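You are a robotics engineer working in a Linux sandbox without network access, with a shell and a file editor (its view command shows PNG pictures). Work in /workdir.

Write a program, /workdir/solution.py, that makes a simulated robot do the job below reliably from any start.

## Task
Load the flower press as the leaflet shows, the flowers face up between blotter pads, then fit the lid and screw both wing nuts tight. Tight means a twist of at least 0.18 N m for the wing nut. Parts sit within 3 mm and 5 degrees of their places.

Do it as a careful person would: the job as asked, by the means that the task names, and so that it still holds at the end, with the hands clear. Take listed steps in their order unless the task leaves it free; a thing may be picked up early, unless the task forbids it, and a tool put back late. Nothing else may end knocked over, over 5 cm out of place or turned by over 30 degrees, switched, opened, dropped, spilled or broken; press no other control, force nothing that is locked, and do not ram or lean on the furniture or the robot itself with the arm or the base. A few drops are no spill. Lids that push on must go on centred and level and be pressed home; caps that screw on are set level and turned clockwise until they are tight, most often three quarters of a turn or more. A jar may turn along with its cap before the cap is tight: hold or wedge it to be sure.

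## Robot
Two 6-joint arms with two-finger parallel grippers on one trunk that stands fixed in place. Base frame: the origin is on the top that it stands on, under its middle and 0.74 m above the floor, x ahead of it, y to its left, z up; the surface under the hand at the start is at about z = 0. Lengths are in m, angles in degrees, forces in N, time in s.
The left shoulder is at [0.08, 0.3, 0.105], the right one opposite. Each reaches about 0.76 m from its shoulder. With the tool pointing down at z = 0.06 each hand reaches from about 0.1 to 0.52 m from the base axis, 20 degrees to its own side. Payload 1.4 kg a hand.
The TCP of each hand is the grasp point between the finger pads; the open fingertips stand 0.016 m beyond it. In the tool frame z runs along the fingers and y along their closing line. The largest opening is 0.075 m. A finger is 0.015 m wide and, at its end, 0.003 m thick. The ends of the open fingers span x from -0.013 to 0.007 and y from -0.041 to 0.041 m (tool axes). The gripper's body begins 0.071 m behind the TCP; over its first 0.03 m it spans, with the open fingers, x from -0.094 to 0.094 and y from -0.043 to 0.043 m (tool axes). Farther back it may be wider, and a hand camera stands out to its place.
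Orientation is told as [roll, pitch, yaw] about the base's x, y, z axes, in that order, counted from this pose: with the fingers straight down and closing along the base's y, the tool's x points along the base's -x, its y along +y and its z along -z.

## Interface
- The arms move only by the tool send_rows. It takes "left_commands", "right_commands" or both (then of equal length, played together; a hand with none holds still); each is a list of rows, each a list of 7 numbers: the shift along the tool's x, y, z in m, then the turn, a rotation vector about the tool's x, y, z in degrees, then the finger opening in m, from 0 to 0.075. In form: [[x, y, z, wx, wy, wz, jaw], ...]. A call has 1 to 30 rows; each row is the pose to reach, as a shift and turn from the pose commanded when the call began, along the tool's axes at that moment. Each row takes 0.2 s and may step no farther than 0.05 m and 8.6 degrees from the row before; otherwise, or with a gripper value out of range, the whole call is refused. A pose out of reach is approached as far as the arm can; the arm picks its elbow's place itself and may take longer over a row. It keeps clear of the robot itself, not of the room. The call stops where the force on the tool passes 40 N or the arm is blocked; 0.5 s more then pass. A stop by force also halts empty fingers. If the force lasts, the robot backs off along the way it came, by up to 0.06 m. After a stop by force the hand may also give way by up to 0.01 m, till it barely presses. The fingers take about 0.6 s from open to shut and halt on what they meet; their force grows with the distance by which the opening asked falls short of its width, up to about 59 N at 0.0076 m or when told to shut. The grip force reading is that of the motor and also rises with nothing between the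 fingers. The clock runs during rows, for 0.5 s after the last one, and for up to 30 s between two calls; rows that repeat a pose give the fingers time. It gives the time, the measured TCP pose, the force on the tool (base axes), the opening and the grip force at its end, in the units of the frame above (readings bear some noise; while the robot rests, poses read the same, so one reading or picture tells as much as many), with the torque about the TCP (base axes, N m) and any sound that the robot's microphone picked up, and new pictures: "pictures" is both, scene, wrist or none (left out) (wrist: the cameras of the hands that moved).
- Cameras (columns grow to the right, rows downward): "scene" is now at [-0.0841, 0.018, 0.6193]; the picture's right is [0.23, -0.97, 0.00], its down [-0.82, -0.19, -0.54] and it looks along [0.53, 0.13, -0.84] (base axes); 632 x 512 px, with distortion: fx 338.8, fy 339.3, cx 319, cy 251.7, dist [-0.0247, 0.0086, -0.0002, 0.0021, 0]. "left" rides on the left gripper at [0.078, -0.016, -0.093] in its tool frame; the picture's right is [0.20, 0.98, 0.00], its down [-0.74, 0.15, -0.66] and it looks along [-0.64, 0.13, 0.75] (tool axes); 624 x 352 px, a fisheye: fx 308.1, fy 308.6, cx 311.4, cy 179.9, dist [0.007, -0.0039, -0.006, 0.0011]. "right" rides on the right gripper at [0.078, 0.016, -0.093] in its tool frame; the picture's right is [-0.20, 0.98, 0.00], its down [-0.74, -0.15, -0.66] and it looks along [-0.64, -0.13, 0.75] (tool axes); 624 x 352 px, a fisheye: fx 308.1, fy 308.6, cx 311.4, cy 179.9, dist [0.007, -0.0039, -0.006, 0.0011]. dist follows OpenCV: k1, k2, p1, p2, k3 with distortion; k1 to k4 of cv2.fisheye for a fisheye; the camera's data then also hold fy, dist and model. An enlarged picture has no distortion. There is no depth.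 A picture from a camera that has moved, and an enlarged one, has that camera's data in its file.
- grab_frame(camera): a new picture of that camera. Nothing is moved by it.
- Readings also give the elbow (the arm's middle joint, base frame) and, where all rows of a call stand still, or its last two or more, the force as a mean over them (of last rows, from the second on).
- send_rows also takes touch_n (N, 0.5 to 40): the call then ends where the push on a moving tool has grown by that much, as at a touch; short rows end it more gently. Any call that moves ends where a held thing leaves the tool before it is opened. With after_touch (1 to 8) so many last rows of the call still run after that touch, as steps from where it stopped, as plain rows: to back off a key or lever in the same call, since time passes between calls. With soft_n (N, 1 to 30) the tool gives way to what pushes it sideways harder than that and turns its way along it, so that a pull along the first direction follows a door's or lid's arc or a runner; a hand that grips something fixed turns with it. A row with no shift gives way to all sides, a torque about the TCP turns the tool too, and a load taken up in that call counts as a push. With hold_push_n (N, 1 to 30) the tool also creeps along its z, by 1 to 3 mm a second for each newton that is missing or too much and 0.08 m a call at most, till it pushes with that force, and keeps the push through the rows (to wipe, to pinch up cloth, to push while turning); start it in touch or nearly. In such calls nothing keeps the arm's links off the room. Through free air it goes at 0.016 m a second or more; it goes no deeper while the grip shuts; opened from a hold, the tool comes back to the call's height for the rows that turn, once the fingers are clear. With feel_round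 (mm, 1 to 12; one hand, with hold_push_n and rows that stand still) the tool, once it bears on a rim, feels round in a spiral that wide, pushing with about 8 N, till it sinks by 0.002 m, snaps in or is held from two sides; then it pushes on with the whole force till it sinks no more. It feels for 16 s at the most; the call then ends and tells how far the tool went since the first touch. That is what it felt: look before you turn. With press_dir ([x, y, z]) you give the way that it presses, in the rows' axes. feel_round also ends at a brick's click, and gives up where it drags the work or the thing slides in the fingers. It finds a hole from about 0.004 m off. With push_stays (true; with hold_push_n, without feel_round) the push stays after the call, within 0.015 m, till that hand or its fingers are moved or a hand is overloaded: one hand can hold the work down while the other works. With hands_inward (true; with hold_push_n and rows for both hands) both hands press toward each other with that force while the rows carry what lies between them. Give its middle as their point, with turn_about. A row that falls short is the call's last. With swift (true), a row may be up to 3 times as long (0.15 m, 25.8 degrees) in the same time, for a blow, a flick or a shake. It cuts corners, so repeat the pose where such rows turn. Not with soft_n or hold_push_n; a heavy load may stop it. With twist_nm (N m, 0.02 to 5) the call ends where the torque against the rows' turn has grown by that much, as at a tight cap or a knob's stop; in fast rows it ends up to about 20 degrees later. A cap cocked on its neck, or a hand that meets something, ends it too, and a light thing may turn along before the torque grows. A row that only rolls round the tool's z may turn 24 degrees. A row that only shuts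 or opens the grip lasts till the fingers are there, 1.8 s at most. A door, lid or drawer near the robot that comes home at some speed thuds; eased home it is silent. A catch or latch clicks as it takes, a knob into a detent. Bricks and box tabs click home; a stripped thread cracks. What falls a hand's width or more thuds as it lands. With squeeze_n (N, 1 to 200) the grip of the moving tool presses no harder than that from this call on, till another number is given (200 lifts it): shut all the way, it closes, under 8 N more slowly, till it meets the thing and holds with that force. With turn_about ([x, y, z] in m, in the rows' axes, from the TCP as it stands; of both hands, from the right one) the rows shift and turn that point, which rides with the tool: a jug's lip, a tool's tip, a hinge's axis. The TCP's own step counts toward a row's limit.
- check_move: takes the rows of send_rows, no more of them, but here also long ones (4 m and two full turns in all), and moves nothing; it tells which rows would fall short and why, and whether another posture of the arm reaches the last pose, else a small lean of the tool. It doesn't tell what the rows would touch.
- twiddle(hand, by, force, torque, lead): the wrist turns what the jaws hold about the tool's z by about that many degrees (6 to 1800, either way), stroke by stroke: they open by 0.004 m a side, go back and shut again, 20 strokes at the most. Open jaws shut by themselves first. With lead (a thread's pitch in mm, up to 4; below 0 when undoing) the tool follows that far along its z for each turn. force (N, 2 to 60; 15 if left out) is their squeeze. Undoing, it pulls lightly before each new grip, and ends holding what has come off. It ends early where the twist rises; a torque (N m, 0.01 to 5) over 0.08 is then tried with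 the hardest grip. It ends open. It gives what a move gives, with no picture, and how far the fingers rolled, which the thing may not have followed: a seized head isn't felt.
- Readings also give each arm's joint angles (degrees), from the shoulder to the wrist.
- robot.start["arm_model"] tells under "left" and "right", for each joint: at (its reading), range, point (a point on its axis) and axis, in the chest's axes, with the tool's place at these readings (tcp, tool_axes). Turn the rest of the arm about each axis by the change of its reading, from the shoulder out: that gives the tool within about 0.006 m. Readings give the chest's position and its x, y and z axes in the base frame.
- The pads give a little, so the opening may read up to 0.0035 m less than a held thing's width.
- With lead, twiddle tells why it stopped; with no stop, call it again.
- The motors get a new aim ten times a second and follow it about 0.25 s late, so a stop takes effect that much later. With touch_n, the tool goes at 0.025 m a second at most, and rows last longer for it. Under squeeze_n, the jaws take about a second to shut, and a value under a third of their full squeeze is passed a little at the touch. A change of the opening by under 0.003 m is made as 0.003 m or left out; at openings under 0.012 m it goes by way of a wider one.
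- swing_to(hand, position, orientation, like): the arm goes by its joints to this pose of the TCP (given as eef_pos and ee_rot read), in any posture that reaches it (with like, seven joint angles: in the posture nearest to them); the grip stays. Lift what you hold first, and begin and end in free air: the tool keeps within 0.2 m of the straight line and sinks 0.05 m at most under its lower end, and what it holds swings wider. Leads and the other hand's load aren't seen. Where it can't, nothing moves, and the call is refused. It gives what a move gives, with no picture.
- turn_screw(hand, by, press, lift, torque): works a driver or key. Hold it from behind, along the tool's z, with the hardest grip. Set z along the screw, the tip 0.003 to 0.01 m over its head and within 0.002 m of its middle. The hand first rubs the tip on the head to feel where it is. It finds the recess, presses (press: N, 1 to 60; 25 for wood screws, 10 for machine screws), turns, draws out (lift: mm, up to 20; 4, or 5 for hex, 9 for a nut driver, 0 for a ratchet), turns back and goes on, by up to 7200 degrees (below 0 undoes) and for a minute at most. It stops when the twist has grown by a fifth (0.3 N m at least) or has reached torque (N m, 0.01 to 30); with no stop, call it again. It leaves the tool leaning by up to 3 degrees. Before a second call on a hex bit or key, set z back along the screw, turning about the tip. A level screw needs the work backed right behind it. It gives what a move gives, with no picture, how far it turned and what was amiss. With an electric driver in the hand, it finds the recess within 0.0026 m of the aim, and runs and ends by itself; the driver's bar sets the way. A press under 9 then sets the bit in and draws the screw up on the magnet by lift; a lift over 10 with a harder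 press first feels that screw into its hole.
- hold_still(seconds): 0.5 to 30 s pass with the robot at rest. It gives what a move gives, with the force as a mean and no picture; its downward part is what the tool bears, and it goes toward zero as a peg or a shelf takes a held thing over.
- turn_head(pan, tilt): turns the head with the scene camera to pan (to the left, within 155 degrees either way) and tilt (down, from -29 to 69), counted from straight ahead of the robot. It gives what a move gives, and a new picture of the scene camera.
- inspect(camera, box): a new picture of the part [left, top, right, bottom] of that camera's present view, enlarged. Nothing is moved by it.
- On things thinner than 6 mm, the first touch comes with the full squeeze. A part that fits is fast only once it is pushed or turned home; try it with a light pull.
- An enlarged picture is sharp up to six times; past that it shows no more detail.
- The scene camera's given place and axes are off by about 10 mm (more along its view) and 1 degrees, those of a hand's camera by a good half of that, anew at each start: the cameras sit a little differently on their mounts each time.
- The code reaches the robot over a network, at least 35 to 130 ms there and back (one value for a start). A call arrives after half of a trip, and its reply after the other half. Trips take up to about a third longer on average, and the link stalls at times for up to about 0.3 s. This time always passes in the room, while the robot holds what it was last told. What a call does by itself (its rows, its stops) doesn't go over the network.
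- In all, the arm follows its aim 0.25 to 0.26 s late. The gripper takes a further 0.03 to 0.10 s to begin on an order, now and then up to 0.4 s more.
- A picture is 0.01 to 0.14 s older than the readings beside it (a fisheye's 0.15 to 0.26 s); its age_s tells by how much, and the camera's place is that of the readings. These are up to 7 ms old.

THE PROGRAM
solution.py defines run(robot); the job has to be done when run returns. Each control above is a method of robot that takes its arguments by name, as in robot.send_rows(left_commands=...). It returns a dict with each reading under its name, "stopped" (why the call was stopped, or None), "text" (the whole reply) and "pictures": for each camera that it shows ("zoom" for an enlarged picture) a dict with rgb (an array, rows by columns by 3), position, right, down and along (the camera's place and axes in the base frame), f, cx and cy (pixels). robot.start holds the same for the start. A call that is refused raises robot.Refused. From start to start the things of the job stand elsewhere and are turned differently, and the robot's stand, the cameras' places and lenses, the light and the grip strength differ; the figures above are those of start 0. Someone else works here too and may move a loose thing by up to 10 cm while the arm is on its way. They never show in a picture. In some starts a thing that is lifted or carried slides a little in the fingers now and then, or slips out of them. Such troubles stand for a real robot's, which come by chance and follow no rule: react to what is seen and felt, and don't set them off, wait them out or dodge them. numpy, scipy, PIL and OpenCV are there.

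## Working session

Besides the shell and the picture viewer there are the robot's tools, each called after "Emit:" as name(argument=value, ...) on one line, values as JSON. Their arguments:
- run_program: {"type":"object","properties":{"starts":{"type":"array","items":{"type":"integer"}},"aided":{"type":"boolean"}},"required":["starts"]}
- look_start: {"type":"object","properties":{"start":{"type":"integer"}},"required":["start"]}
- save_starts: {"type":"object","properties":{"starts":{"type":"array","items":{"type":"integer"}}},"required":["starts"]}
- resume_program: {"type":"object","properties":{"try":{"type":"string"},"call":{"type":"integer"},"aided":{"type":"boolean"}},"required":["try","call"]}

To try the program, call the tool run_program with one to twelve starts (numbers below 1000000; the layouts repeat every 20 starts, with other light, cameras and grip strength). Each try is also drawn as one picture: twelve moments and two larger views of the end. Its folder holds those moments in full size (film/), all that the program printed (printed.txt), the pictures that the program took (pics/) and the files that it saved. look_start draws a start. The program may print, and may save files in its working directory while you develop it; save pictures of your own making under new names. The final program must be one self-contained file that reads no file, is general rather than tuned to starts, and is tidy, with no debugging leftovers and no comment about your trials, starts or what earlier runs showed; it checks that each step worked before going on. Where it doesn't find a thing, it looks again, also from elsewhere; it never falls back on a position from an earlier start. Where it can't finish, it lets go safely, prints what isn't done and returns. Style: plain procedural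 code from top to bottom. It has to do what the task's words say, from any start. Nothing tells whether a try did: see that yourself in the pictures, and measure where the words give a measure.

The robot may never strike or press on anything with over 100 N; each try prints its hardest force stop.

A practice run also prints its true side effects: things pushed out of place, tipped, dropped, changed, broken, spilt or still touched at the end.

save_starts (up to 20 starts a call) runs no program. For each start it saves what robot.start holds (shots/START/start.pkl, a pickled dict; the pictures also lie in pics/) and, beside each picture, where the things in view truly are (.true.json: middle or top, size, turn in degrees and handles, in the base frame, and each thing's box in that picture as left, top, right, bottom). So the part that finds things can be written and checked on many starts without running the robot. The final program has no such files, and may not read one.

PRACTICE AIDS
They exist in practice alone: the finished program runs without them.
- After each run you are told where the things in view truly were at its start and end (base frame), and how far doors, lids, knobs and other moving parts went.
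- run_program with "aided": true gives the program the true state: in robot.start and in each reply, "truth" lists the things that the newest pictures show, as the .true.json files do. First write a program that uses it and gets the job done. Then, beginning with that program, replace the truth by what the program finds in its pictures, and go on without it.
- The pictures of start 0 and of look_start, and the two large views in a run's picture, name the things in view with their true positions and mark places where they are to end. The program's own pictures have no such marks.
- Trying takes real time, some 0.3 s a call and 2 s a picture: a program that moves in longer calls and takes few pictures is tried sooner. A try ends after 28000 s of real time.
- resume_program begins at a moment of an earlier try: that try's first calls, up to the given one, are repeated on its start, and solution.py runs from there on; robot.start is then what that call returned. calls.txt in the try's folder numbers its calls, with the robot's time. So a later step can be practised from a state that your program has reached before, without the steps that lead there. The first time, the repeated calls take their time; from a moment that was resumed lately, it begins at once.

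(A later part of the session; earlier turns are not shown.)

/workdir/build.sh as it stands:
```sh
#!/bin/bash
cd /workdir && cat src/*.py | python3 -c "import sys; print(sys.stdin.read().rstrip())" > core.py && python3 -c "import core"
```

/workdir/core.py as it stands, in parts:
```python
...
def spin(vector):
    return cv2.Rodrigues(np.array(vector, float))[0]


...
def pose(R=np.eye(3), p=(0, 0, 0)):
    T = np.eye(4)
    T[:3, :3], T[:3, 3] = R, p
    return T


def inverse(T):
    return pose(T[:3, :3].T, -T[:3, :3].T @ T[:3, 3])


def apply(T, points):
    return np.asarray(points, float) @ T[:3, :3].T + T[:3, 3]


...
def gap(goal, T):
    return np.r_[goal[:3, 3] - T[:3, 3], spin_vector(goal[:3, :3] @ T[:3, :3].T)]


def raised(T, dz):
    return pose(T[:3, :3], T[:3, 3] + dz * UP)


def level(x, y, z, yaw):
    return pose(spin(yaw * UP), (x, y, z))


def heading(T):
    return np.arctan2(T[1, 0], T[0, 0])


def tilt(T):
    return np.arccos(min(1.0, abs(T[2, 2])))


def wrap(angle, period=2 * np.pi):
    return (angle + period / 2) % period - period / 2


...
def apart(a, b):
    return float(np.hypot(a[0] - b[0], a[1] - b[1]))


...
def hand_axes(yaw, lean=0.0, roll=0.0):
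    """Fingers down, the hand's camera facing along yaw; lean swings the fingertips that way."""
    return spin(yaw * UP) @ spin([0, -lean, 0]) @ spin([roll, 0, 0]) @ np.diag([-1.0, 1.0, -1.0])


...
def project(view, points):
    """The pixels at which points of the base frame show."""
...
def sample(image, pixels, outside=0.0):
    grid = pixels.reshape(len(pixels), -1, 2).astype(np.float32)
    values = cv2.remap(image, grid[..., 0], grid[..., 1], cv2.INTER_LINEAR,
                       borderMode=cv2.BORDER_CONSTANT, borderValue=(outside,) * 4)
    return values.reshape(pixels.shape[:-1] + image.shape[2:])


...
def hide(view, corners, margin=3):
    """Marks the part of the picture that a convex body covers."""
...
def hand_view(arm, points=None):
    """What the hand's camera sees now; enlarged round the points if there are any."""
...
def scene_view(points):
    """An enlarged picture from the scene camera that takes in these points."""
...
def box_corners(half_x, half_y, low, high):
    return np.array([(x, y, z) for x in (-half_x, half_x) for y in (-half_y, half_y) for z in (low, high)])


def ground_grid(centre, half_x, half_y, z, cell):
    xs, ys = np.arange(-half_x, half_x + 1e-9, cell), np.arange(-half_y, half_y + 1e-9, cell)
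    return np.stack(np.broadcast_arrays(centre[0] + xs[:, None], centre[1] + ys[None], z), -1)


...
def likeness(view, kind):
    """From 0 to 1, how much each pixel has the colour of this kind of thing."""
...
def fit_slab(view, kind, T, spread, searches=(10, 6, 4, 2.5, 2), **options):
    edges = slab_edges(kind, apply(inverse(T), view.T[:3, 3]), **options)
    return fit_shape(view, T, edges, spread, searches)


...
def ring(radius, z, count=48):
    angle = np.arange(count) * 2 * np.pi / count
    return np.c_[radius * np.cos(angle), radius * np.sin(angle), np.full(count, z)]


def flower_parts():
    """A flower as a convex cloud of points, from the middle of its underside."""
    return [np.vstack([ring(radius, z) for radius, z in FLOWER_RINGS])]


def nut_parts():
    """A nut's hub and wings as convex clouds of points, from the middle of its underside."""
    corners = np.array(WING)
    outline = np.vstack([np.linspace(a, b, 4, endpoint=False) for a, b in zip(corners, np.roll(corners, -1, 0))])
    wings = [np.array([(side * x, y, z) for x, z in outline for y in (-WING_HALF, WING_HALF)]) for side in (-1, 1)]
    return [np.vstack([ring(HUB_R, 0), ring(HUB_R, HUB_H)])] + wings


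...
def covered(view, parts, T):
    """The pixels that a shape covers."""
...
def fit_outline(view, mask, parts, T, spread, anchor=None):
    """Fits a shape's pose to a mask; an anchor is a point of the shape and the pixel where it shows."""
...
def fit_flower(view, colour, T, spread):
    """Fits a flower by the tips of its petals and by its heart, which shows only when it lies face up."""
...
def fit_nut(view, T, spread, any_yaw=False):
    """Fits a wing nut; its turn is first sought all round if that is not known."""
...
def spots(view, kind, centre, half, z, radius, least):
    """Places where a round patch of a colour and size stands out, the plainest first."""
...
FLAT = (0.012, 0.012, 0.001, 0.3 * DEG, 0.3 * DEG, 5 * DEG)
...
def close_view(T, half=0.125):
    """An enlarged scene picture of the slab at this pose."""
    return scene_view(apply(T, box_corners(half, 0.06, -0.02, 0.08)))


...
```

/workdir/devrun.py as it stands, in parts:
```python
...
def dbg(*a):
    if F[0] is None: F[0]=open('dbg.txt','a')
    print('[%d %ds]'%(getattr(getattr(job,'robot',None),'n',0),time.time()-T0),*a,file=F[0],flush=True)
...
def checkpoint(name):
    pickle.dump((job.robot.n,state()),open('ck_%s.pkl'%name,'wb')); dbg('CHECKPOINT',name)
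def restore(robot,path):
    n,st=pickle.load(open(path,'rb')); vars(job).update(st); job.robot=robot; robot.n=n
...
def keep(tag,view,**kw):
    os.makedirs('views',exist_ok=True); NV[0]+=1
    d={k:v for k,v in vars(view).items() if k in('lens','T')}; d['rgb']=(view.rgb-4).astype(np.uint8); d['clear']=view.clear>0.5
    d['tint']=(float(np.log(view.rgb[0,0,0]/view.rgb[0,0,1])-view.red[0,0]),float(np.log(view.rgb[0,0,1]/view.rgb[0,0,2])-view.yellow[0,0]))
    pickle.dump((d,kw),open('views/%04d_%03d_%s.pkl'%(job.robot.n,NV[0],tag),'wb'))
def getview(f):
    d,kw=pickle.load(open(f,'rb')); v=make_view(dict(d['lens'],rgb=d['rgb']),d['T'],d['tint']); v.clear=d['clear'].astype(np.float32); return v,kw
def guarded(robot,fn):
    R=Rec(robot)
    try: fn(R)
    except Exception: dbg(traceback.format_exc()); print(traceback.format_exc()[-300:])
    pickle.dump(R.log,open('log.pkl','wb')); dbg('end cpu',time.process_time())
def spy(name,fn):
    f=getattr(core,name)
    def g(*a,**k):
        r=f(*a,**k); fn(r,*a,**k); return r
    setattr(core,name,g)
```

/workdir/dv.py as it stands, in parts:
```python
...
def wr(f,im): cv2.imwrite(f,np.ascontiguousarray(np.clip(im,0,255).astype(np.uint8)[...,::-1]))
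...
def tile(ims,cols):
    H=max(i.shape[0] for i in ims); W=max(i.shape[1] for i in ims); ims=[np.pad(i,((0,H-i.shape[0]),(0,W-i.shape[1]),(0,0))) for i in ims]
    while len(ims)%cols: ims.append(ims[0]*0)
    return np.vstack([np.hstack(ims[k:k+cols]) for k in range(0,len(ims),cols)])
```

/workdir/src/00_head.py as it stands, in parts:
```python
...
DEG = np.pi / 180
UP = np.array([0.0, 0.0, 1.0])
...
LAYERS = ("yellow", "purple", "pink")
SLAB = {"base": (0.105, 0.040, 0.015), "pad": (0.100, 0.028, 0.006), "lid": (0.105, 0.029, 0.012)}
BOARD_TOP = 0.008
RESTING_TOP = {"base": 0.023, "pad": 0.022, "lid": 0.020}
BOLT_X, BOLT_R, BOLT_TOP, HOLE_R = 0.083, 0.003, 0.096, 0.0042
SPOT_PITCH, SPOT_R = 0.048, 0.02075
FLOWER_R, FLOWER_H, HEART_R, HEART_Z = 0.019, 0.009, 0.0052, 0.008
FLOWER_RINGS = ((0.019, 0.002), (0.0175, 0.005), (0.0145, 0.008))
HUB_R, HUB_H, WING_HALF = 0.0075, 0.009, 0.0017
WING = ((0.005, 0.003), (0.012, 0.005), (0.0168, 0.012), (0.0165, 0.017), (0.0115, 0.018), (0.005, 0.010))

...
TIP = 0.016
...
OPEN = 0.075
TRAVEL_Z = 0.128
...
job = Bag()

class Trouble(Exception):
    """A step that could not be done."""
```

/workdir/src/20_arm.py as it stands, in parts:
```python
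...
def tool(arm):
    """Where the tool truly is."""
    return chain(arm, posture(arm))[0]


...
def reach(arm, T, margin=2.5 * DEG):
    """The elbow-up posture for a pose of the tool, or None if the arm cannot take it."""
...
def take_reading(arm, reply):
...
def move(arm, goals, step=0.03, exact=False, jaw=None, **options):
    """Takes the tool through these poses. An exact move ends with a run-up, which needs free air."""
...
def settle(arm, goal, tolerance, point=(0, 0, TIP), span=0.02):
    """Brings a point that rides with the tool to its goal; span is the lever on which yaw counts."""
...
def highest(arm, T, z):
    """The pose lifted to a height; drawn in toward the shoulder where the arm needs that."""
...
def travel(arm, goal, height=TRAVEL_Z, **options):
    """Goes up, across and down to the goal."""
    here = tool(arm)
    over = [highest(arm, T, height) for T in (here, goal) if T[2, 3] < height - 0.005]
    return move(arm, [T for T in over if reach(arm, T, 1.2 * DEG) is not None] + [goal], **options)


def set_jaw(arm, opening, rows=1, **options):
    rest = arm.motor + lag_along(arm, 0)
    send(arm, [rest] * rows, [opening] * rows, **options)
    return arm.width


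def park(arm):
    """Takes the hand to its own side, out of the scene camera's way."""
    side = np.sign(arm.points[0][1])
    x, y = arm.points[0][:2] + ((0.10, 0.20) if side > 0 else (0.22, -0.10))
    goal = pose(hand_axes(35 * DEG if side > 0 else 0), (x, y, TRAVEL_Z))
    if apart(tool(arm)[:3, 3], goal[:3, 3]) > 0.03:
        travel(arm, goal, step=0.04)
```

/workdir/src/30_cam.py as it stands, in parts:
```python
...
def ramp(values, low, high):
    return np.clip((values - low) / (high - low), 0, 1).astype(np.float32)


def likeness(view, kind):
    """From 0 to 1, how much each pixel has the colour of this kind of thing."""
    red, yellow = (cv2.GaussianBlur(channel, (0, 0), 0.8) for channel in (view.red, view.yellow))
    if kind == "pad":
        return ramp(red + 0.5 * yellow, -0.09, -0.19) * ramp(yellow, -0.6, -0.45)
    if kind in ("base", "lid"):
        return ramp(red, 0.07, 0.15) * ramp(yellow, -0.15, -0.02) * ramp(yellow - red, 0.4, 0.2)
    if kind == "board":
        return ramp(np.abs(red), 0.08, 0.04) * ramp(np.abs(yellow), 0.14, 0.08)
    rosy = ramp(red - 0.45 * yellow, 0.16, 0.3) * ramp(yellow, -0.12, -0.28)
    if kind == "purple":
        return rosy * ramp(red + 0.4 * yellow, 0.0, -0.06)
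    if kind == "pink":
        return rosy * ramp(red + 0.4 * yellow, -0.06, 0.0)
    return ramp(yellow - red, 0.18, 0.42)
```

View /workdir/tmp/o.png

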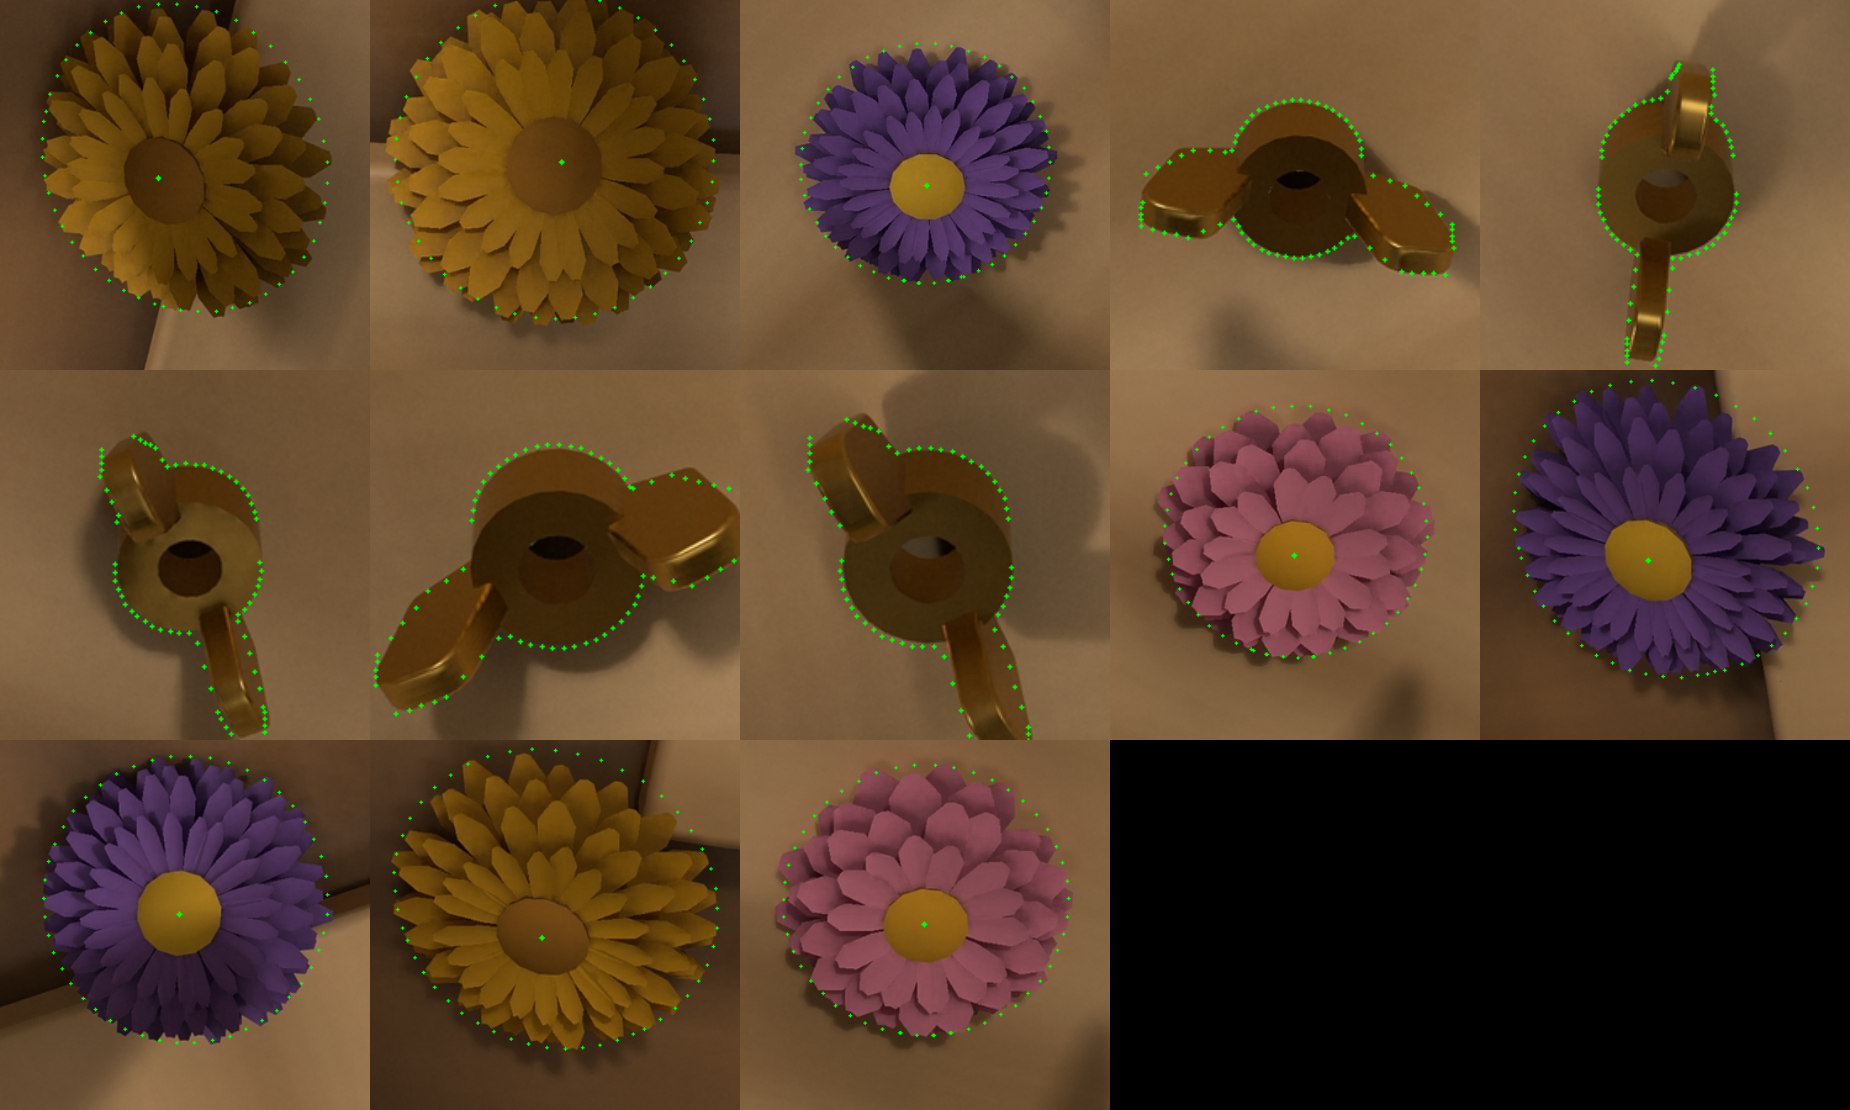

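```bash
cd /workdir && cat > tmp/a1.py <<'E'
from devrun import *
fs=sorted(glob.glob('runs/008_start0/views/*.pkl')); D=[]
cap={}
spy('fit_outline',lambda r,v,m,parts,T,s,anchor=None:cap.update(m=m,a=anchor))
ang=np.arange(36)*10*DEG; Uv=np.c_[np.cos(ang),np.sin(ang)]
# view, colour, object id, true tilt, true centre z
for k,c,o,t,z in [(2,'yellow',0,28,.011),(3,'yellow',0,28,.011),(4,'purple',1,0,.0125),(10,'pink',2,0,.0125),(11,'purple',3,20,.009),(12,'purple',3,20,.009),(13,'yellow',4,17,.008),(14,'pink',5,0,.0125)]:
    v,kw=getview(fs[k]); p=kw['p']; s=spots(v,c,p,(.02,.02),.012,.017,.3); r=core.fit_flower(v,c,pose(p=np.r_[s[0].p[:2],.008]),(.005,.005,.002,20*DEG,20*DEG,1e-3))
    P=np.argwhere(cap['m'])[:,::-1]; D.append((v,(P@Uv.T).max(0)+.5,cap['a'][1],t,z,r.T,c))
def f(x):
    rings=x[:6].reshape(3,2); res=[(x[:7]-x0[:7])/.004]
    cloud=np.vstack([ring(a,b) for a,b in rings])
    for i,(v,sup,h,t,z,T,c) in enumerate(D):
        px,py,d=x[7+3*i:10+3*i]; R=spin(np.array([-np.sin(d),np.cos(d),0])*t*DEG); T=pose(R,np.array([px,py,z])-R[:,2]*.0045)
        k=.001*v.lens['f']/np.linalg.norm(T[:3,3]-v.T[:3,3])
        res+=[((project(v,apply(T,cloud))@Uv.T).max(0)-sup)/k/.5,(project(v,apply(T,(0,0,x[6])))-h)/k/.15]
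    return np.concatenate(res)
x0=np.r_[.019,.002,.0175,.005,.0145,.008,.008,np.ravel([(*T[:2,3],np.arctan2(T[1,2],T[0,2])) for *_,T,c in D])]
r=least_squares(f,x0,x_scale=.001); print((r.x[:7]*1000).round(2),r.fun[7:].reshape(8,-1)[:,:36].std(1)*.5,r.fun[7:].reshape(8,-1)[:,:36].mean(1)*.5,r.fun[7:].reshape(8,-1)[:,36:]*.15); print(r.x[7:].reshape(-1,3)*[1000,1000,1/DEG])
# nut
N=[]
for k in (5,6,7,8,9):
    v,kw=getview(fs[k]); r=core.fit_nut(v,pose(p=np.r_[kw['p'][:2],.008]),(.005,.005,.0003,.3*DEG,.3*DEG,10*DEG),True); N.append((v,cap['m'],r.T))
def cost(s):
    core.HUB_R,core.HUB_H,core.WING_HALF=s[:3]; core.WING=s[3:].reshape(-1,2); P=nut_parts()
    return sum((covered(v,P,T)^m).sum() for v,m,T in N)
s=np.r_[HUB_R,HUB_H,WING_HALF,np.ravel(WING)]; best=cost(s); print(best)
for st in (.001,.0005,.0005,.0002,.0002):
    for i in range(len(s)):
        for d in (st,-st):
            s2=s.copy(); s2[i]+=d; c=cost(s2)
            if c<best: best,s=c,s2
    cost(s); N=[(v,m,fit_outline(v,m,nut_parts(),T,(.005,.005,.0003,.3*DEG,.3*DEG,10*DEG)).T) for v,m,T in N]; best=cost(s)
print(best,(s*1000).round(1)); print([(T[:2,3]*1000).round(1) for *_,T in N])
wr('tmp/o.png',tile([cv2.resize(np.dstack([m*255,covered(v,nut_parts(),T)*255,likeness(v,'brass')*255])[200:480,170:450].astype(np.uint8),(280,280)) for v,m,T in N],5))
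E
python3 tmp/a1.py
```

```text
[19.99  2.04 18.83  5.76 14.5   8.    7.52] [0.3713 0.3045 0.3375 0.4133 0.3735 0.2911 0.6626 0.4217] [ 0.0112 -0.2099  0.0036  0.1344  0.0318  0.0566 -0.0671 -0.0015] [[ 0.4081  0.2711]
 [-0.166   0.2421]
 [-0.0841  0.2409]
 [ 0.0629  0.2217]
 [-0.0963  0.0539]
 [-0.0041  0.0315]
 [ 0.1669 -0.4013]
 [-0.1266  0.1588]]
[[   149.2607      6.2628    175.0634]
 [   149.8994      7.1793    171.4766]
 [   336.071     -25.9145  35822.1846]
 [   321.6214   -118.759   -2334.4373]
 [   374.7412   -241.8016    -94.8813]
 [   375.4859   -242.6968    -87.9546]
 [   491.0988   -241.4495    -57.6275]
 [   418.8304    -76.8012 -25446.4237]]
7824
4479 [ 7.3  8.   1.2  7.4  1.  13.   3.8 16.5 12.5 16.5 16.  10.6 18.5  6.2 10.8]
[array([222., 153.]), array([221.5, 152.9]), array([222.5, 153. ]), array([219. ,  70.2]), array([218.1,  69.6])]
```

View /workdir/tmp/o.png

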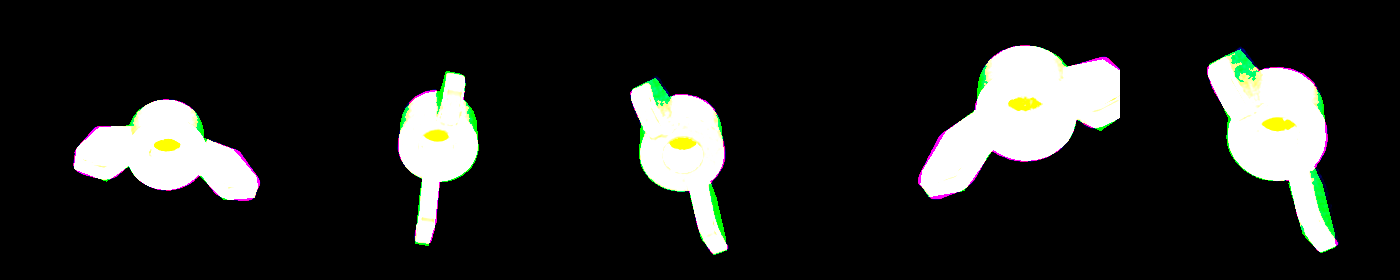

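```bash
cd /workdir && cat > tmp/a1.py <<'E'
from devrun import *
fs=sorted(glob.glob('runs/008_start0/views/*.pkl')); rows=[]
for ch in ('yellow','red'):
    for k in (5,6,7,8,9):
        v,kw=getview(fs[k]); x=cv2.GaussianBlur(getattr(v,ch),(0,0),.8)[200:480,170:450]
        rows.append(cv2.applyColorMap(np.clip((x+.1)/.8*255,0,255).astype(np.uint8),cv2.COLORMAP_TURBO)[...,::-1])
wr('tmp/o.png',tile(rows,5))
E
python3 tmp/a1.py
```

```text
(no output)
```

View /workdir/tmp/o.png

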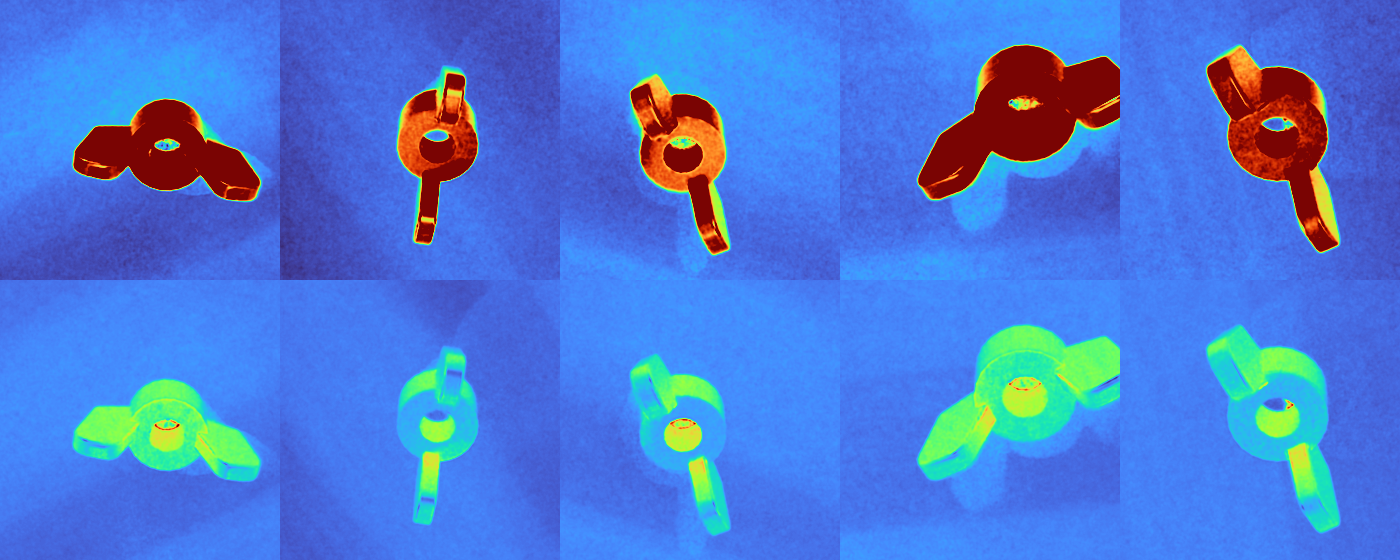

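```bash
cd /workdir && python3 - <<'E'
s=open('/workdir/src/30_cam.py').read()
s=s.replace('''    rosy = ramp(''','''    if kind == "brass":
        return ramp(yellow - 0.5 * red, 0.15, 0.35)
    rosy = ramp(''')
open('/workdir/src/30_cam.py','w').write(s)
s=open('/workdir/src/00_head.py').read()
s=s.replace('0.0052, 0.008\n','0.0052, 0.0073\n').replace('((0.019, 0.002), (0.0175, 0.005), (0.0145, 0.008))','((0.020, 0.002), (0.0188, 0.0058))')
open('/workdir/src/00_head.py','w').write(s)
E
./build.sh; cat > tmp/a1.py <<'E'
from devrun import *
fs=sorted(glob.glob('runs/008_start0/views/*.pkl')); cap={}
spy('fit_outline',lambda r,v,m,parts,T,s,anchor=None:cap.update(m=m,a=anchor))
for k,c in [(2,'yellow'),(3,'yellow'),(4,'purple'),(10,'pink'),(11,'purple'),(12,'purple'),(13,'yellow'),(14,'pink')]:
    v,kw=getview(fs[k]); p=kw['p']
    s=spots(v,c,p,(.02,.02),.012,.017,.3); T=pose(p=np.r_[s[0].p[:2],.007]); r=fit_flower(v,c,T,(.005,.005,.001,20*DEG,20*DEG,1e-3))
    print(k,c,(apply(r.T,(0,0,.0045))*1000).round(1),'tilt %.1f dir %.0f'%(tilt(r.T)/DEG,np.arctan2(r.T[1,2],r.T[0,2])/DEG),'ov %.2f'%r.overlap)
N=[]
for k in (5,6,7,8,9):
    v,kw=getview(fs[k]); r=core.fit_nut(v,pose(p=np.r_[kw['p'][:2],.008]),(.005,.005,.0003,.3*DEG,.3*DEG,10*DEG),True); N.append((v,cap['m'],r.T))
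def cost(s):
    core.HUB_R,core.HUB_H,core.WING_HALF=s[:3]; core.WING=s[3:].reshape(-1,2); P=nut_parts()
    return sum((covered(v,P,T)^m).sum() for v,m,T in N)
s=np.r_[7.3,8,1.5,7.4,1.,13.,3.8,16.5,12.5,16.5,16.,10.6,18.5,6.2,10.8]/1000; best=cost(s); print(best)
for st in (.001,.0005,.0005,.0005,.0002,.0002,.0002,.0001):
    for i in range(len(s)):
        for d in (st,-st):
            s2=s.copy(); s2[i]+=d; c=cost(s2)
            if c<best: best,s=c,s2
    cost(s); N=[(v,m,fit_outline(v,m,nut_parts(),T,(.005,.005,.0003,.3*DEG,.3*DEG,10*DEG)).T) for v,m,T in N]; best=cost(s)
print(best,(s*1000).round(1)); print([((T[:2,3]*1000).round(1),round(heading(T)/DEG,1)) for *_,T in N])
E
python3 tmp/a1.py
```

```text
2 yellow [149.2   6.2  10.9] tilt 30.1 dir 177 ov 0.97
3 yellow [149.9   7.2  10.9] tilt 30.4 dir 171 ov 0.98
4 purple [336.7 -26.5  11.1] tilt 1.3 dir 67 ov 0.97
10 pink [ 322.3 -118.4   11.2] tilt 4.3 dir -32 ov 0.97
11 purple [ 374.4 -241.8   10. ] tilt 20.6 dir -89 ov 0.96
12 purple [ 375.2 -243.5   10.6] tilt 17.9 dir -78 ov 0.95
13 yellow [ 489.9 -241.7   10.7] tilt 17.8 dir -42 ov 0.95
14 pink [419.4 -76.5  11.5] tilt 0.2 dir -147 ov 0.97
3782
1967 [ 7.3  8.5  1.5  7.4  1.8 13.4  4.5 16.5 13.1 16.3 16.6 10.  18.1  6.1  9.9]
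[(array([221.9, 153.2]), np.float64(46.4)), (array([221.5, 153.2]), np.float64(46.1)), (array([222.3, 153. ]), np.float64(45.7)), (array([218.8,  70.1]), np.float64(108.9)), (array([218.3,  69.9]), np.float64(109.6))]
```

```bash
cd /workdir && python3 - <<'E'
s=open('/workdir/src/00_head.py').read()
s=s.replace('HUB_R, HUB_H, WING_HALF = 0.0075, 0.009, 0.0017','HUB_R, HUB_H, WING_HALF = 0.0073, 0.0085, 0.0015')
a=s.index('WING = ('); b=s.index('\n',a)
s=s[:a]+'WING = ((0.0074, 0.0018), (0.0134, 0.0045), (0.0165, 0.0131), (0.0163, 0.0166), (0.010, 0.0181), (0.0061, 0.0099))'+s[b:]
s=s.replace('''class Trouble(Exception):
    """A step that could not be done."""
''','''class Trouble(Exception):
    """A step that could not be done."""


class Mishap(Exception):
    """An attempt that went wrong and may be made again."""
''')
open('/workdir/src/00_head.py','w').write(s)
s=open('/workdir/src/20_arm.py').read()
a=s.index('def set_jaw'); b=s.index('def park')
s=s[:a]+'''def set_jaw(arm, opening, **options):
    """Opens or shuts the fingers with the arm at rest."""
    take_reading(arm, job.robot.send_rows(**{arm.name + "_commands": [[0.0] * 6 + [opening]] * 2}, **options))
    arm.jaw = opening
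    return arm.width


'''+s[b:]
open('/workdir/src/20_arm.py','w').write(s)
E
cat > src/60_slabs.py <<'E'
# ---------------------------------------------------------------- the press, its pads and its lid

NEAR = (0.004, 0.004, 0.001, 0.3 * DEG, 0.3 * DEG, 2 * DEG)
HELD = (0.006, 0.006, 0.004, 6 * DEG, 6 * DEG, 4 * DEG)


def azimuth(arm, place):
    return np.arctan2(place[1] - arm.points[0][1], place[0] - arm.points[0][0])


def facing(T):
    """The way that a hand's camera faces."""
    return np.arctan2(-T[0, 1], T[1, 1])


def hand_over(place, tip_z, yaw, lean=0.0):
    """The tool's pose with the lowest corners of its fingertips at a height, round a place."""
    R = hand_axes(yaw, lean)
    grip = np.r_[place[:2], tip_z + 0.003 + 0.005 * np.sin(abs(lean))]
    return pose(R, grip - R @ (0, 0, TIP - 0.003))


def set_press(T):
    """Notes the base's pose, with its x the way the left hand faces when it works there."""
    way = azimuth(job.left, T[:2, 3]) - 20 * DEG
    job.press = level(*T[:2, 3], RESTING_TOP["base"], way + wrap(heading(T) - way, np.pi))


def stack_top():
    return RESTING_TOP["base"] + job.stack


def look_at_press():
    """Finds the base anew with the left hand's camera."""
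    arm = job.left
    goal = hand_over(apply(job.press, (0.04, 0, 0)), TRAVEL_Z - TIP, heading(job.press))
    travel(arm, goal, exact=True, jaw=OPEN)
    view = hand_view(arm, apply(job.press, box_corners(0.11, 0.045, 0, 0.075)))
    keep("press", view, T=job.press, stack=job.stack)
    if job.stack:
        hide(view, apply(job.press, box_corners(0.1, 0.028, 0, job.stack)), 4)
    fit = fit_slab(view, "base", job.press, NEAR, (14, 10, 6, 4, 2.5, 2), bolts_from=job.stack)
    dbg("press", fit.share, fit.count, mm(gap(fit.T, job.press)))
    if fit.share > 0.6:
        set_press(fit.T)


def slab_grip(arm, kind, T):
    """The pose in which a hand takes a resting slab across its middle."""
    tip_z = T[2, 3] - (0.0075 if kind == "pad" else 0.0095)
    way = azimuth(arm, T[:2, 3]) - 12 * DEG
    yaw = way + wrap(heading(T) - way, np.pi)
    for turn in (0, np.pi):
        grip = hand_over(T[:2, 3], tip_z, yaw + turn)
        if all(reach(arm, raised(grip, dz), 4 * DEG) is not None for dz in (0, 0.04)):
            return grip
    raise Trouble("the %s lies out of reach" % kind)


def lower(arm, goal, **options):
    """Goes straight and slowly to a pose; gives how far above it the tool has stopped."""
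    if not move(arm, [goal], step=0.004, **options):
        raise Mishap("the hand was stopped")
    return tool(arm)[2, 3] - goal[2, 3]


def take_slab(kind, T):
    """Picks up a pad or the lid, and gives its pose in the hand."""
    arm = job.left
    travel(arm, raised(slab_grip(arm, kind, T), 0.035), exact=True, jaw=OPEN)
    view = hand_view(arm, apply(T, box_corners(0.11, 0.04, -0.005, 0.005)))
    fit = fit_slab(view, kind, T, FLAT, (24, 16, 10, 6, 4, 2.5, 2))
    keep("take_" + kind, view, T0=T, T=fit.T)
    dbg("take", kind, fit.share, fit.count, mm(gap(fit.T, T)))
    if fit.share < 0.7:
        raise Mishap("the %s is no longer where it was" % kind)
    grip = slab_grip(arm, kind, level(*fit.T[:3, 3], heading(fit.T)))
    settle(arm, raised(grip, 0.016), 0.0008, span=0.04)
    if lower(arm, grip) > 0.003:
        raise Mishap("a finger landed on something")
    dbg("at grip", mm(gap(grip, tool(arm))))
    width = set_jaw(arm, 0.0, squeeze_n=20)
    dbg("width", width, arm.reply["left_grasp_force"])
    if abs(width - 2 * SLAB[kind][1] + 0.001) > 0.004:
        raise Mishap("the %s was not gripped" % kind)
    return inverse(tool(arm)) @ fit.T


def slab_in_hand(kind, hold):
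    """Looks how the held slab sits in the hand now."""
    arm = job.left
    T = tool(arm) @ hold
    view = hand_view(arm, apply(T, box_corners(0.105, 0.032, -0.005, 0.005)))
    fit = fit_slab(view, kind, T, HELD, (24, 16, 10, 6, 4, 2.5, 2))
    keep("held_" + kind, view, T0=T, T=fit.T)
    dbg("held", kind, fit.share, fit.count, mm(gap(fit.T, T)))
    if fit.share < 0.6:
        raise Mishap("the %s has slid in the hand" % kind)
    return inverse(tool(arm)) @ fit.T


def over_press(kind, hold, underside):
    """The tool's pose that holds the slab level and true to the bolts, with its underside at a height."""
    T = level(*job.press[:2, 3], underside + SLAB[kind][2], heading(job.press))
    return T @ level(0, 0, 0, 0 if hold[0, 0] > 0 else np.pi) @ inverse(hold)


def fit_over_bolts(kind, hold):
    """Carries the held slab to the press, threads it on both bolts and sets it down."""
    arm = job.left
    via = arm.points[0][:2] + (0.25, 0.02)
    here = tool(arm)
    way = [raised(here, 0.02), highest(arm, here, TRAVEL_Z + 0.004)]
    hover = over_press(kind, hold, BOLT_TOP + 0.014)
    if abs(wrap(facing(here) - facing(hover))) > 45 * DEG:
        way += [pose(T[:3, :3], np.r_[via, TRAVEL_Z + 0.004]) for T in (here, hover)]
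    if not move(arm, way + [hover], step=0.025, exact=True):
        raise Mishap("the %s slipped out" % kind)
    hold = slab_in_hand(kind, hold)
    ok = settle(arm, over_press(kind, hold, BOLT_TOP + 0.003), 0.0005, hold[:3, 3], BOLT_X)
    dbg("settled", ok, mm(gap(over_press(kind, hold, BOLT_TOP + 0.003) @ hold, tool(arm) @ hold)))
    keep("scene_hover", close_view(job.press), T=tool(arm) @ hold, press=job.press)
    short = lower(arm, over_press(kind, hold, BOLT_TOP - 0.009))
    dbg("first", mm(gap(over_press(kind, hold, BOLT_TOP - 0.009) @ hold, tool(arm) @ hold)))
    now = slab_in_hand(kind, hold)
    keep("scene_on", close_view(job.press), T=tool(arm) @ now, press=job.press)
    if (tool(arm) @ now)[2, 3] - SLAB[kind][2] + BOLT_X * np.sin(tilt(tool(arm) @ now)) > BOLT_TOP - 0.003:
        raise Trouble("missed")
    goal = over_press(kind, hold, stack_top() + (0.002 if job.stack == 0 else 0.0005))
    lower(arm, goal)
    dbg("down", mm(gap(goal @ hold, tool(arm) @ hold)))
    set_jaw(arm, 0.068)
    job.stack += SLAB[kind][2]
    lower(arm, pose(goal[:3, :3], np.r_[goal[:2, 3], TRAVEL_Z]))


E
cat > src/70_flowers.py <<'E'
# ---------------------------------------------------------------- flowers

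LYING = (0.006, 0.006, 0.001, 20 * DEG, 20 * DEG, 1e-3)
LEVEL = (0.004, 0.004, 0.0002, 0.5 * DEG, 0.5 * DEG, 1e-3)
FLOWER_JAW = 0.052
FLOWER_SQUEEZE = 3


def from_slab(T, kind, place):
    """How far a place lies outside a slab's outline."""
    local = np.abs(apply(inverse(T), np.r_[place[:2], 0]))[:2] - SLAB[kind][:2]
    return float(np.linalg.norm(np.maximum(local, 0)) + min(0, local.max()))


def survey_flowers():
    """Brings the list of loose flowers up to date wherever the scene camera sees the bench."""
    centre, half = np.array([0.35, -0.02, 0.0]), (0.27, 0.36)
    view = scene_view(box_corners(*half, 0, 0.02) + centre)
    hide(view, apply(job.press, box_corners(0.1, 0.028, 0, job.stack + FLOWER_H)))
    seen = [Bag(colour=colour, p=spot.p) for colour in LAYERS
            for spot in spots(view, colour, centre, half, 0.013, 0.017, 0.6)]
    hidden = [f for f in job.flowers if sample(view.clear, project(view, ring(0.025, 0, 8) + f.p)[:, None]).min() < 0.5
              and all(apart(f.p, other.p) > 0.03 for other in seen)]
    job.flowers = seen + hidden
    keep("survey", view, flowers=job.flowers)
    return view


def room_round(place, ignore=None):
    """How far a place lies from the nearest thing on the bench."""
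    gaps = [apart(place, f.p) - FLOWER_R for f in job.flowers if f is not ignore]
    gaps += [from_slab(job.press, "base", place), from_slab(job.lid, "lid", place)]
    return min(gaps + [apart(place, nut[:2, 3]) - 0.017 for nut in job.nuts])


def flower_grip(arm, flower, T=None, most_lean=30 * DEG):
    """The easiest pose in which a hand takes a flower, or None. T is its pose if it has been seen closely."""
    middle = flower.p if T is None else apply(T, (0, 0, FLOWER_H / 2))
    tilted = T is not None and tilt(T) > 8 * DEG
    way, options = azimuth(arm, middle), []
    for turn in np.arange(-90, 91, 7.5) * DEG:
        yaw = way + turn
        across = np.array([-np.sin(yaw), np.cos(yaw), 0])
        room = min(room_round(middle + side * 0.03 * across, flower) for side in (-1, 1))
        cost = 0.1 * abs(turn) + 200 * max(0, 0.012 - room) + (12 * abs(across @ T[:3, 2]) if tilted else 0)
        options.append((cost + (0.6 * abs(wrap(yaw - facing(tool(arm)))) if T is not None else 0), yaw))
    best = None
    for cost, yaw in sorted(options):
        for lean in np.arange(0, most_lean + 1e-6, 5 * DEG):
            if best and cost + 3 * lean >= best[0]:
                break
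            grip = hand_over(middle, BOARD_TOP + (0.0005 if tilted else 0.0015), yaw, lean)
            if all(reach(arm, raised(grip, dz), 6 * DEG) is not None for dz in (0.04, 0)):
                best = (cost + 3 * lean, grip)
                break
    return best and best[1]


def see_flower(arm, colour, T, spread):
    view = hand_view(arm, box_corners(0.035, 0.035, -0.008, 0.015) + T[:3, 3])
    near = spots(view, colour, T[:3, 3], (0.015, 0.015), T[2, 3] + 0.005, 0.017, 0.35)
    if not near:
        keep("noflower", view, T=T, colour=colour)
        return None
    fit = fit_flower(view, colour, pose(T[:3, :3], np.r_[near[0].p[:2], T[2, 3]]), spread)
    keep("flower", view, T0=T, T=fit.T, colour=colour)
    dbg("see", colour, "%.2f %.2f %.3f" % (fit.overlap, fit.seen, fit.heart), mm(gap(fit.T, T)), fit.T[:3, 3])
    fit.view = view
    return fit if fit.overlap > 0.8 else None


def pinch_flower(arm, grip, T):
    """Lowers the open fingers round a flower and grips it lightly; gives its pose in the hand."""
    settle(arm, raised(grip, 0.013), 0.001)
    if lower(arm, grip) > 0.004:
        raise Mishap("a finger landed on something")
    dbg("at grip", mm(gap(grip, tool(arm))))
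    width = set_jaw(arm, 0.0, squeeze_n=FLOWER_SQUEEZE)
    dbg("width", width, arm.reply[arm.name + "_grasp_force"])
    if not 0.03 < width < 0.042:
        raise Mishap("the flower was not gripped")
    hold = inverse(tool(arm)) @ T
    hold[1, 3] -= apply(hold, (0, 0, FLOWER_H / 2))[1]
    return hold


def take_flower(arm, flower):
    """Picks a loose flower up; gives its pose in the hand."""
    grip, T = flower_grip(arm, flower), pose(p=np.r_[flower.p[:2], BOARD_TOP - 0.0005])
    for _ in range(3):
        if grip is None:
            raise Mishap("the flower lies out of reach")
        travel(arm, raised(grip, 0.035), exact=True, jaw=FLOWER_JAW)
        fit = see_flower(arm, flower.colour, pose(p=np.r_[T[:2, 3], BOARD_TOP - 0.0005]), LYING)
        if fit is None:
            job.flowers.remove(flower)
            raise Mishap("the flower is no longer where it was")
        T = fit.T
        if tilt(T) < 8 * DEG:
            T = fit_flower(fit.view, flower.colour, pose(p=np.r_[T[:2, 3], BOARD_TOP]), LEVEL).T
        flower.p, grip = apply(T, (0, 0, FLOWER_H / 2)), flower_grip(arm, flower, T)
        if grip is not None and np.linalg.norm(gap(grip, tool(arm))[3:]) < 12 * DEG:
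            break
    hold = pinch_flower(arm, grip, T)
    job.flowers.remove(flower)
    return hold


def flower_in_hand(arm, colour, hold):
    """Looks how the held flower sits in the hand now."""
    fit = see_flower(arm, colour, tool(arm) @ hold, (0.004, 0.004, 0.0008, 5 * DEG, 5 * DEG, 1e-3))
    if fit is None or arm.width < 0.025:
        raise Mishap("the flower slipped out")
    return inverse(tool(arm)) @ fit.T


def set_flower_down(arm, colour, hold, place, R, opening):
    """Carries the held flower to a place, with the hand's axes R, and lets it go there."""
    def goal():
        lowest = min((apply(hold, np.vstack([ring(FLOWER_R, 0), ring(FLOWER_R, FLOWER_H)])) @ R.T)[:, 2].min(),
                     (box_corners(0.005, 0.025, 0, TIP) @ R.T)[:, 2].min() - 0.0005)
        return pose(R, np.r_[place[:2] - (R @ apply(hold, (0, 0, FLOWER_H / 2)))[:2], place[2] + 0.0005 - lowest])

    if not travel(arm, raised(goal(), 0.016), exact=True, step=0.025):
        raise Mishap("the flower slipped out")
    hold = flower_in_hand(arm, colour, hold)
    ok = settle(arm, raised(goal(), 0.004), 0.0006)
    lower(arm, goal())
    dbg("set down", ok, mm(gap(goal(), tool(arm))))
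    set_jaw(arm, opening)
    lower(arm, raised(goal(), 0.032))


def free_place(view):
    """A clear place on the board that both hands reach well."""
    grid = ground_grid((0.3, 0.0), 0.2, 0.25, BOARD_TOP, 0.005)
    pixels = project(view, grid)
    board = cv2.blur(sample(likeness(view, "board") * view.clear, pixels), (3, 3)) > 0.5
    room = cv2.distanceTransform(np.pad(board, 1).astype(np.uint8), cv2.DIST_L2, 5)[1:-1, 1:-1] * 0.005
    far = np.max([np.linalg.norm(grid[..., :2] - arm.points[0][:2], axis=-1) for arm in job.arms], 0)
    cost = np.maximum(0, far - 0.4) + 0.1 * far + 4 * np.maximum(0, 0.045 - room)
    for at in np.argsort(cost, None)[:400]:
        place = grid.reshape(-1, 3)[at]
        if room_round(place) > 0.036 and from_slab(job.press, "base", place) > 0.05:
            return place
    raise Trouble("there is no room to put a flower down")


def pass_flower(arm, colour, hold, place):
    """Lays the held flower flat on the board where the left hand can take it."""
    R = tool(arm)[:3, :3]
    R = spin(wrap(azimuth(arm, place) - facing(R)) * UP) @ R
    set_flower_down(arm, colour, hold, place, R, FLOWER_JAW)
    job.flowers.append(Bag(colour=colour, p=place + 0.005 * UP))


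def look_at_pad(places):
    """Finds the top pad with the left hand's camera; flowers lie at these of its places."""
    arm = job.left
    view = hand_view(arm, apply(job.pad, box_corners(0.105, 0.032, -0.005, 0.005)))
    for k in places:
        hide(view, apply(job.pad, flower_parts()[0] * 1.1 + (k * SPOT_PITCH, 0, 0)))
    fit = fit_slab(view, "pad", job.pad, NEAR, (14, 10, 6, 4, 2.5, 2), holes=False)
    keep("toppad", view, T0=job.pad, T=fit.T)
    dbg("pad", "%.2f" % fit.share, fit.count, mm(gap(fit.T, job.pad)))
    if fit.share < 0.6:
        raise Mishap("the pad is not where it should be")
    job.pad = level(*fit.T[:3, 3], heading(fit.T))


def lay_flower(colour, k, done):
    """Fetches a flower of this colour and lays it on the top pad's circle k."""
    left, right = job.arms
    view = survey_flowers()
    flower = min((f for f in job.flowers if f.colour == colour), key=lambda f: apart(f.p, left.points[0]))
    dbg("flower", colour, flower.p, len(job.flowers))
    if flower_grip(left, flower, most_lean=0) is None:
        arm = min(job.arms, key=lambda a: apart(flower.p, a.points[0]))
        place = free_place(view)
        if arm is right:
            park(left)
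        pass_flower(arm, colour, take_flower(arm, flower), place)
        park(right)
        return False
    place = free_place(view)
    hold = take_flower(left, flower)
    if tilt(hold) > 6 * DEG or tilt(tool(left)) > 3 * DEG:
        pass_flower(left, colour, hold, place)
        return False
    place = apply(job.pad, (k * SPOT_PITCH, 0, 0))
    set_flower_down(left, colour, hold, place, hand_axes(heading(job.pad)), 0.048)
    look_at_pad(done + [k])
    place = apply(job.pad, (k * SPOT_PITCH, 0, 0))
    fit = see_flower(left, colour, pose(p=place), LEVEL)
    return True


E
cat >> devrun.py <<'E'
core.keep=keep
def mm(g): return (np.asarray(g)*np.r_[[1000]*3,[1/DEG]*3][:len(g)]).round(2)
core.mm=mm
E
./build.sh; cat > solution.py <<'E'
import sys; sys.path.insert(0,'/workdir')
from devrun import *
def main(R):
    restore(R,'/workdir/tmp/ck_cal2.pkl')
    job.stack=0; job.flowers=[]; job.nuts=[level(.222,.153,.008,0),level(.218,.07,.008,0)]
    set_press(job.marks[1].T); job.lid=job.marks[0].T
    pads=sorted((m.T for m in job.marks[2:]),key=lambda T:T[0,3])
    for n,T in enumerate(pads):
        look_at_press()
        fit_over_bolts('pad',take_slab('pad',T)); checkpoint('pad%d'%n)
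        look_at_press()
        job.pad=raised(job.press,job.stack); look_at_pad([])
        if n<3:
            done=[]
            for k in (1,0,-1):
                for a in range(5):
                    try:
                        if lay_flower(LAYERS[n],k,done): break
                    except Mishap as e:
                        dbg('MISHAP',e); set_jaw(job.left,.052)
                        move(job.left,[raised(tool(job.left),.04)])
                done.append(k)
            job.stack+=FLOWER_H; checkpoint('layer%d'%n)
        break
def run(robot): guarded(robot,main)
E
```

```text
(no output)
```

Emit:
resume_program(try="runs/006_start0", call=37)

```text
start 0: the program ran to its end; ended at 166 s after 10 calls; force stops 0; side effects: press pad0 is still touched; picture: runs/009_start0/film.png
truly, at the start (base frame, m): press base middle [0.327, 0.12, 0.052], turned -90.0 degrees; blotter pad middle [0.191, 0.36, 0.019], turned -90.0 degrees; yellow chrysanthemum head middle [0.218, -0.026, 0.013], turned 138.0 degrees; yellow chrysanthemum head middle [0.493, -0.238, 0.008], turned -89.0 degrees; yellow chrysanthemum head middle [0.149, 0.006, 0.011], turned -134.0 degrees; blotter pad middle [0.275, 0.36, 0.019], turned -90.0 degrees; purple aster head middle [0.377, -0.24, 0.009], turned 158.0 degrees; purple aster head middle [0.335, -0.025, 0.013], turned -74.0 degrees; purple aster head middle [0.478, -0.151, 0.013], turned -167.0 degrees; blotter pad middle [0.359, 0.36, 0.019], turned -90.0 degrees; pink daisy head middle [0.385, -0.174, 0.013], turned -83.0 degrees; pink daisy head middle [0.322, -0.117, 0.013], turned 149.0 degrees; pink daisy head middle [0.418, -0.074, 0.013], turned 89.0 degrees; blotter pad middle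 [0.443, 0.36, 0.019], turned -90.0 degrees; press lid middle [0.439, 0.12, 0.014], turned -90.0 degrees; wing nut middle [0.219, 0.153, 0.017], turned -133.0 degrees
truly, at the end (base frame, m): press base middle [0.327, 0.12, 0.052], turned -90.0 degrees; blotter pad middle [0.19, 0.36, 0.019], turned -90.0 degrees; yellow chrysanthemum head middle [0.218, -0.026, 0.013], turned 138.0 degrees; yellow chrysanthemum head middle [0.493, -0.238, 0.008], turned -89.0 degrees; yellow chrysanthemum head middle [0.149, 0.006, 0.011], turned -134.0 degrees; blotter pad middle [0.275, 0.36, 0.019], turned -90.0 degrees; purple aster head middle [0.377, -0.24, 0.009], turned 158.0 degrees; purple aster head middle [0.335, -0.025, 0.013], turned -74.0 degrees; purple aster head middle [0.478, -0.151, 0.013], turned -167.0 degrees; blotter pad middle [0.359, 0.36, 0.019], turned -90.0 degrees; pink daisy head middle [0.385, -0.174, 0.013], turned -83.0 degrees; pink daisy head middle [0.322, -0.117, 0.013], turned 149.0 degrees; pink daisy head middle [0.418, -0.074, 0.013], turned 89.0 degrees; blotter pad middle [0.443, 0.36, 0.019], turned -90.0 degrees; press lid middle [0.439, 0.12, 0.014], turned -90.0 degrees; wing nut middle [0.219, 0.153, 0.017], turned -133.0 degrees
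ot move(arm, way + [hover], step=0.025, exact=True):
           ~~~~^^^^^^^^^^^^^^^^^^^^^^^^^^^^^^^^^^^^^^^^^^^^
  File "/workdir/core.py", line 336, in move
    raise Trouble("the %s hand cannot reach %s" % (arm.name, T[:3, 3].round(3)))
core.Trouble: the left hand cannot reach [0.329 0.12  0.123]
```

```bash
cd /workdir
cat runs/009_start0/dbg.txt | head -5 | cut -c1-200; python3 - <<'E'
s=open('/workdir/src/60_slabs.py').read()
s=s.replace('apply(job.press, (0.04, 0, 0))','apply(job.press, (-0.04, 0, 0))').replace('0 if hold[0, 0] > 0 else np.pi','0 if hold[0, 0] < 0 else np.pi')
s=s.replace('''    way = azimuth(arm, T[:2, 3]) - 12 * DEG
    yaw = way + wrap(heading(T) - way, np.pi)''','''    yaw = heading(job.press) + wrap(heading(T) - heading(job.press), np.pi)''')
open('/workdir/src/60_slabs.py','w').write(s)
s=open('/workdir/src/70_flowers.py').read()
s=s.replace('np.arange(-90, 91, 7.5)','np.arange(-105, 106, 7.5)')
open('/workdir/src/70_flowers.py','w').write(s)
E
./build.sh; sed -i 's/for k in (1,0,-1)/for k in (-1,0,1)/' solution.py
```

```text
[40 17s] press 0.9285714285714286 91 [-0.43  0.58  0.81 -0.09  0.08  0.  ]
[43 24s] take pad 0.9748427672955975 155 [-0.64  0.99 -0.04  0.17 -0.1   0.14]
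[46 28s] at grip [ 0.36  0.16  1.12  0.16 -0.2   0.13]
[47 30s] width 0.0555 16.0
[47 30s] Traceback (most recent call last):
```

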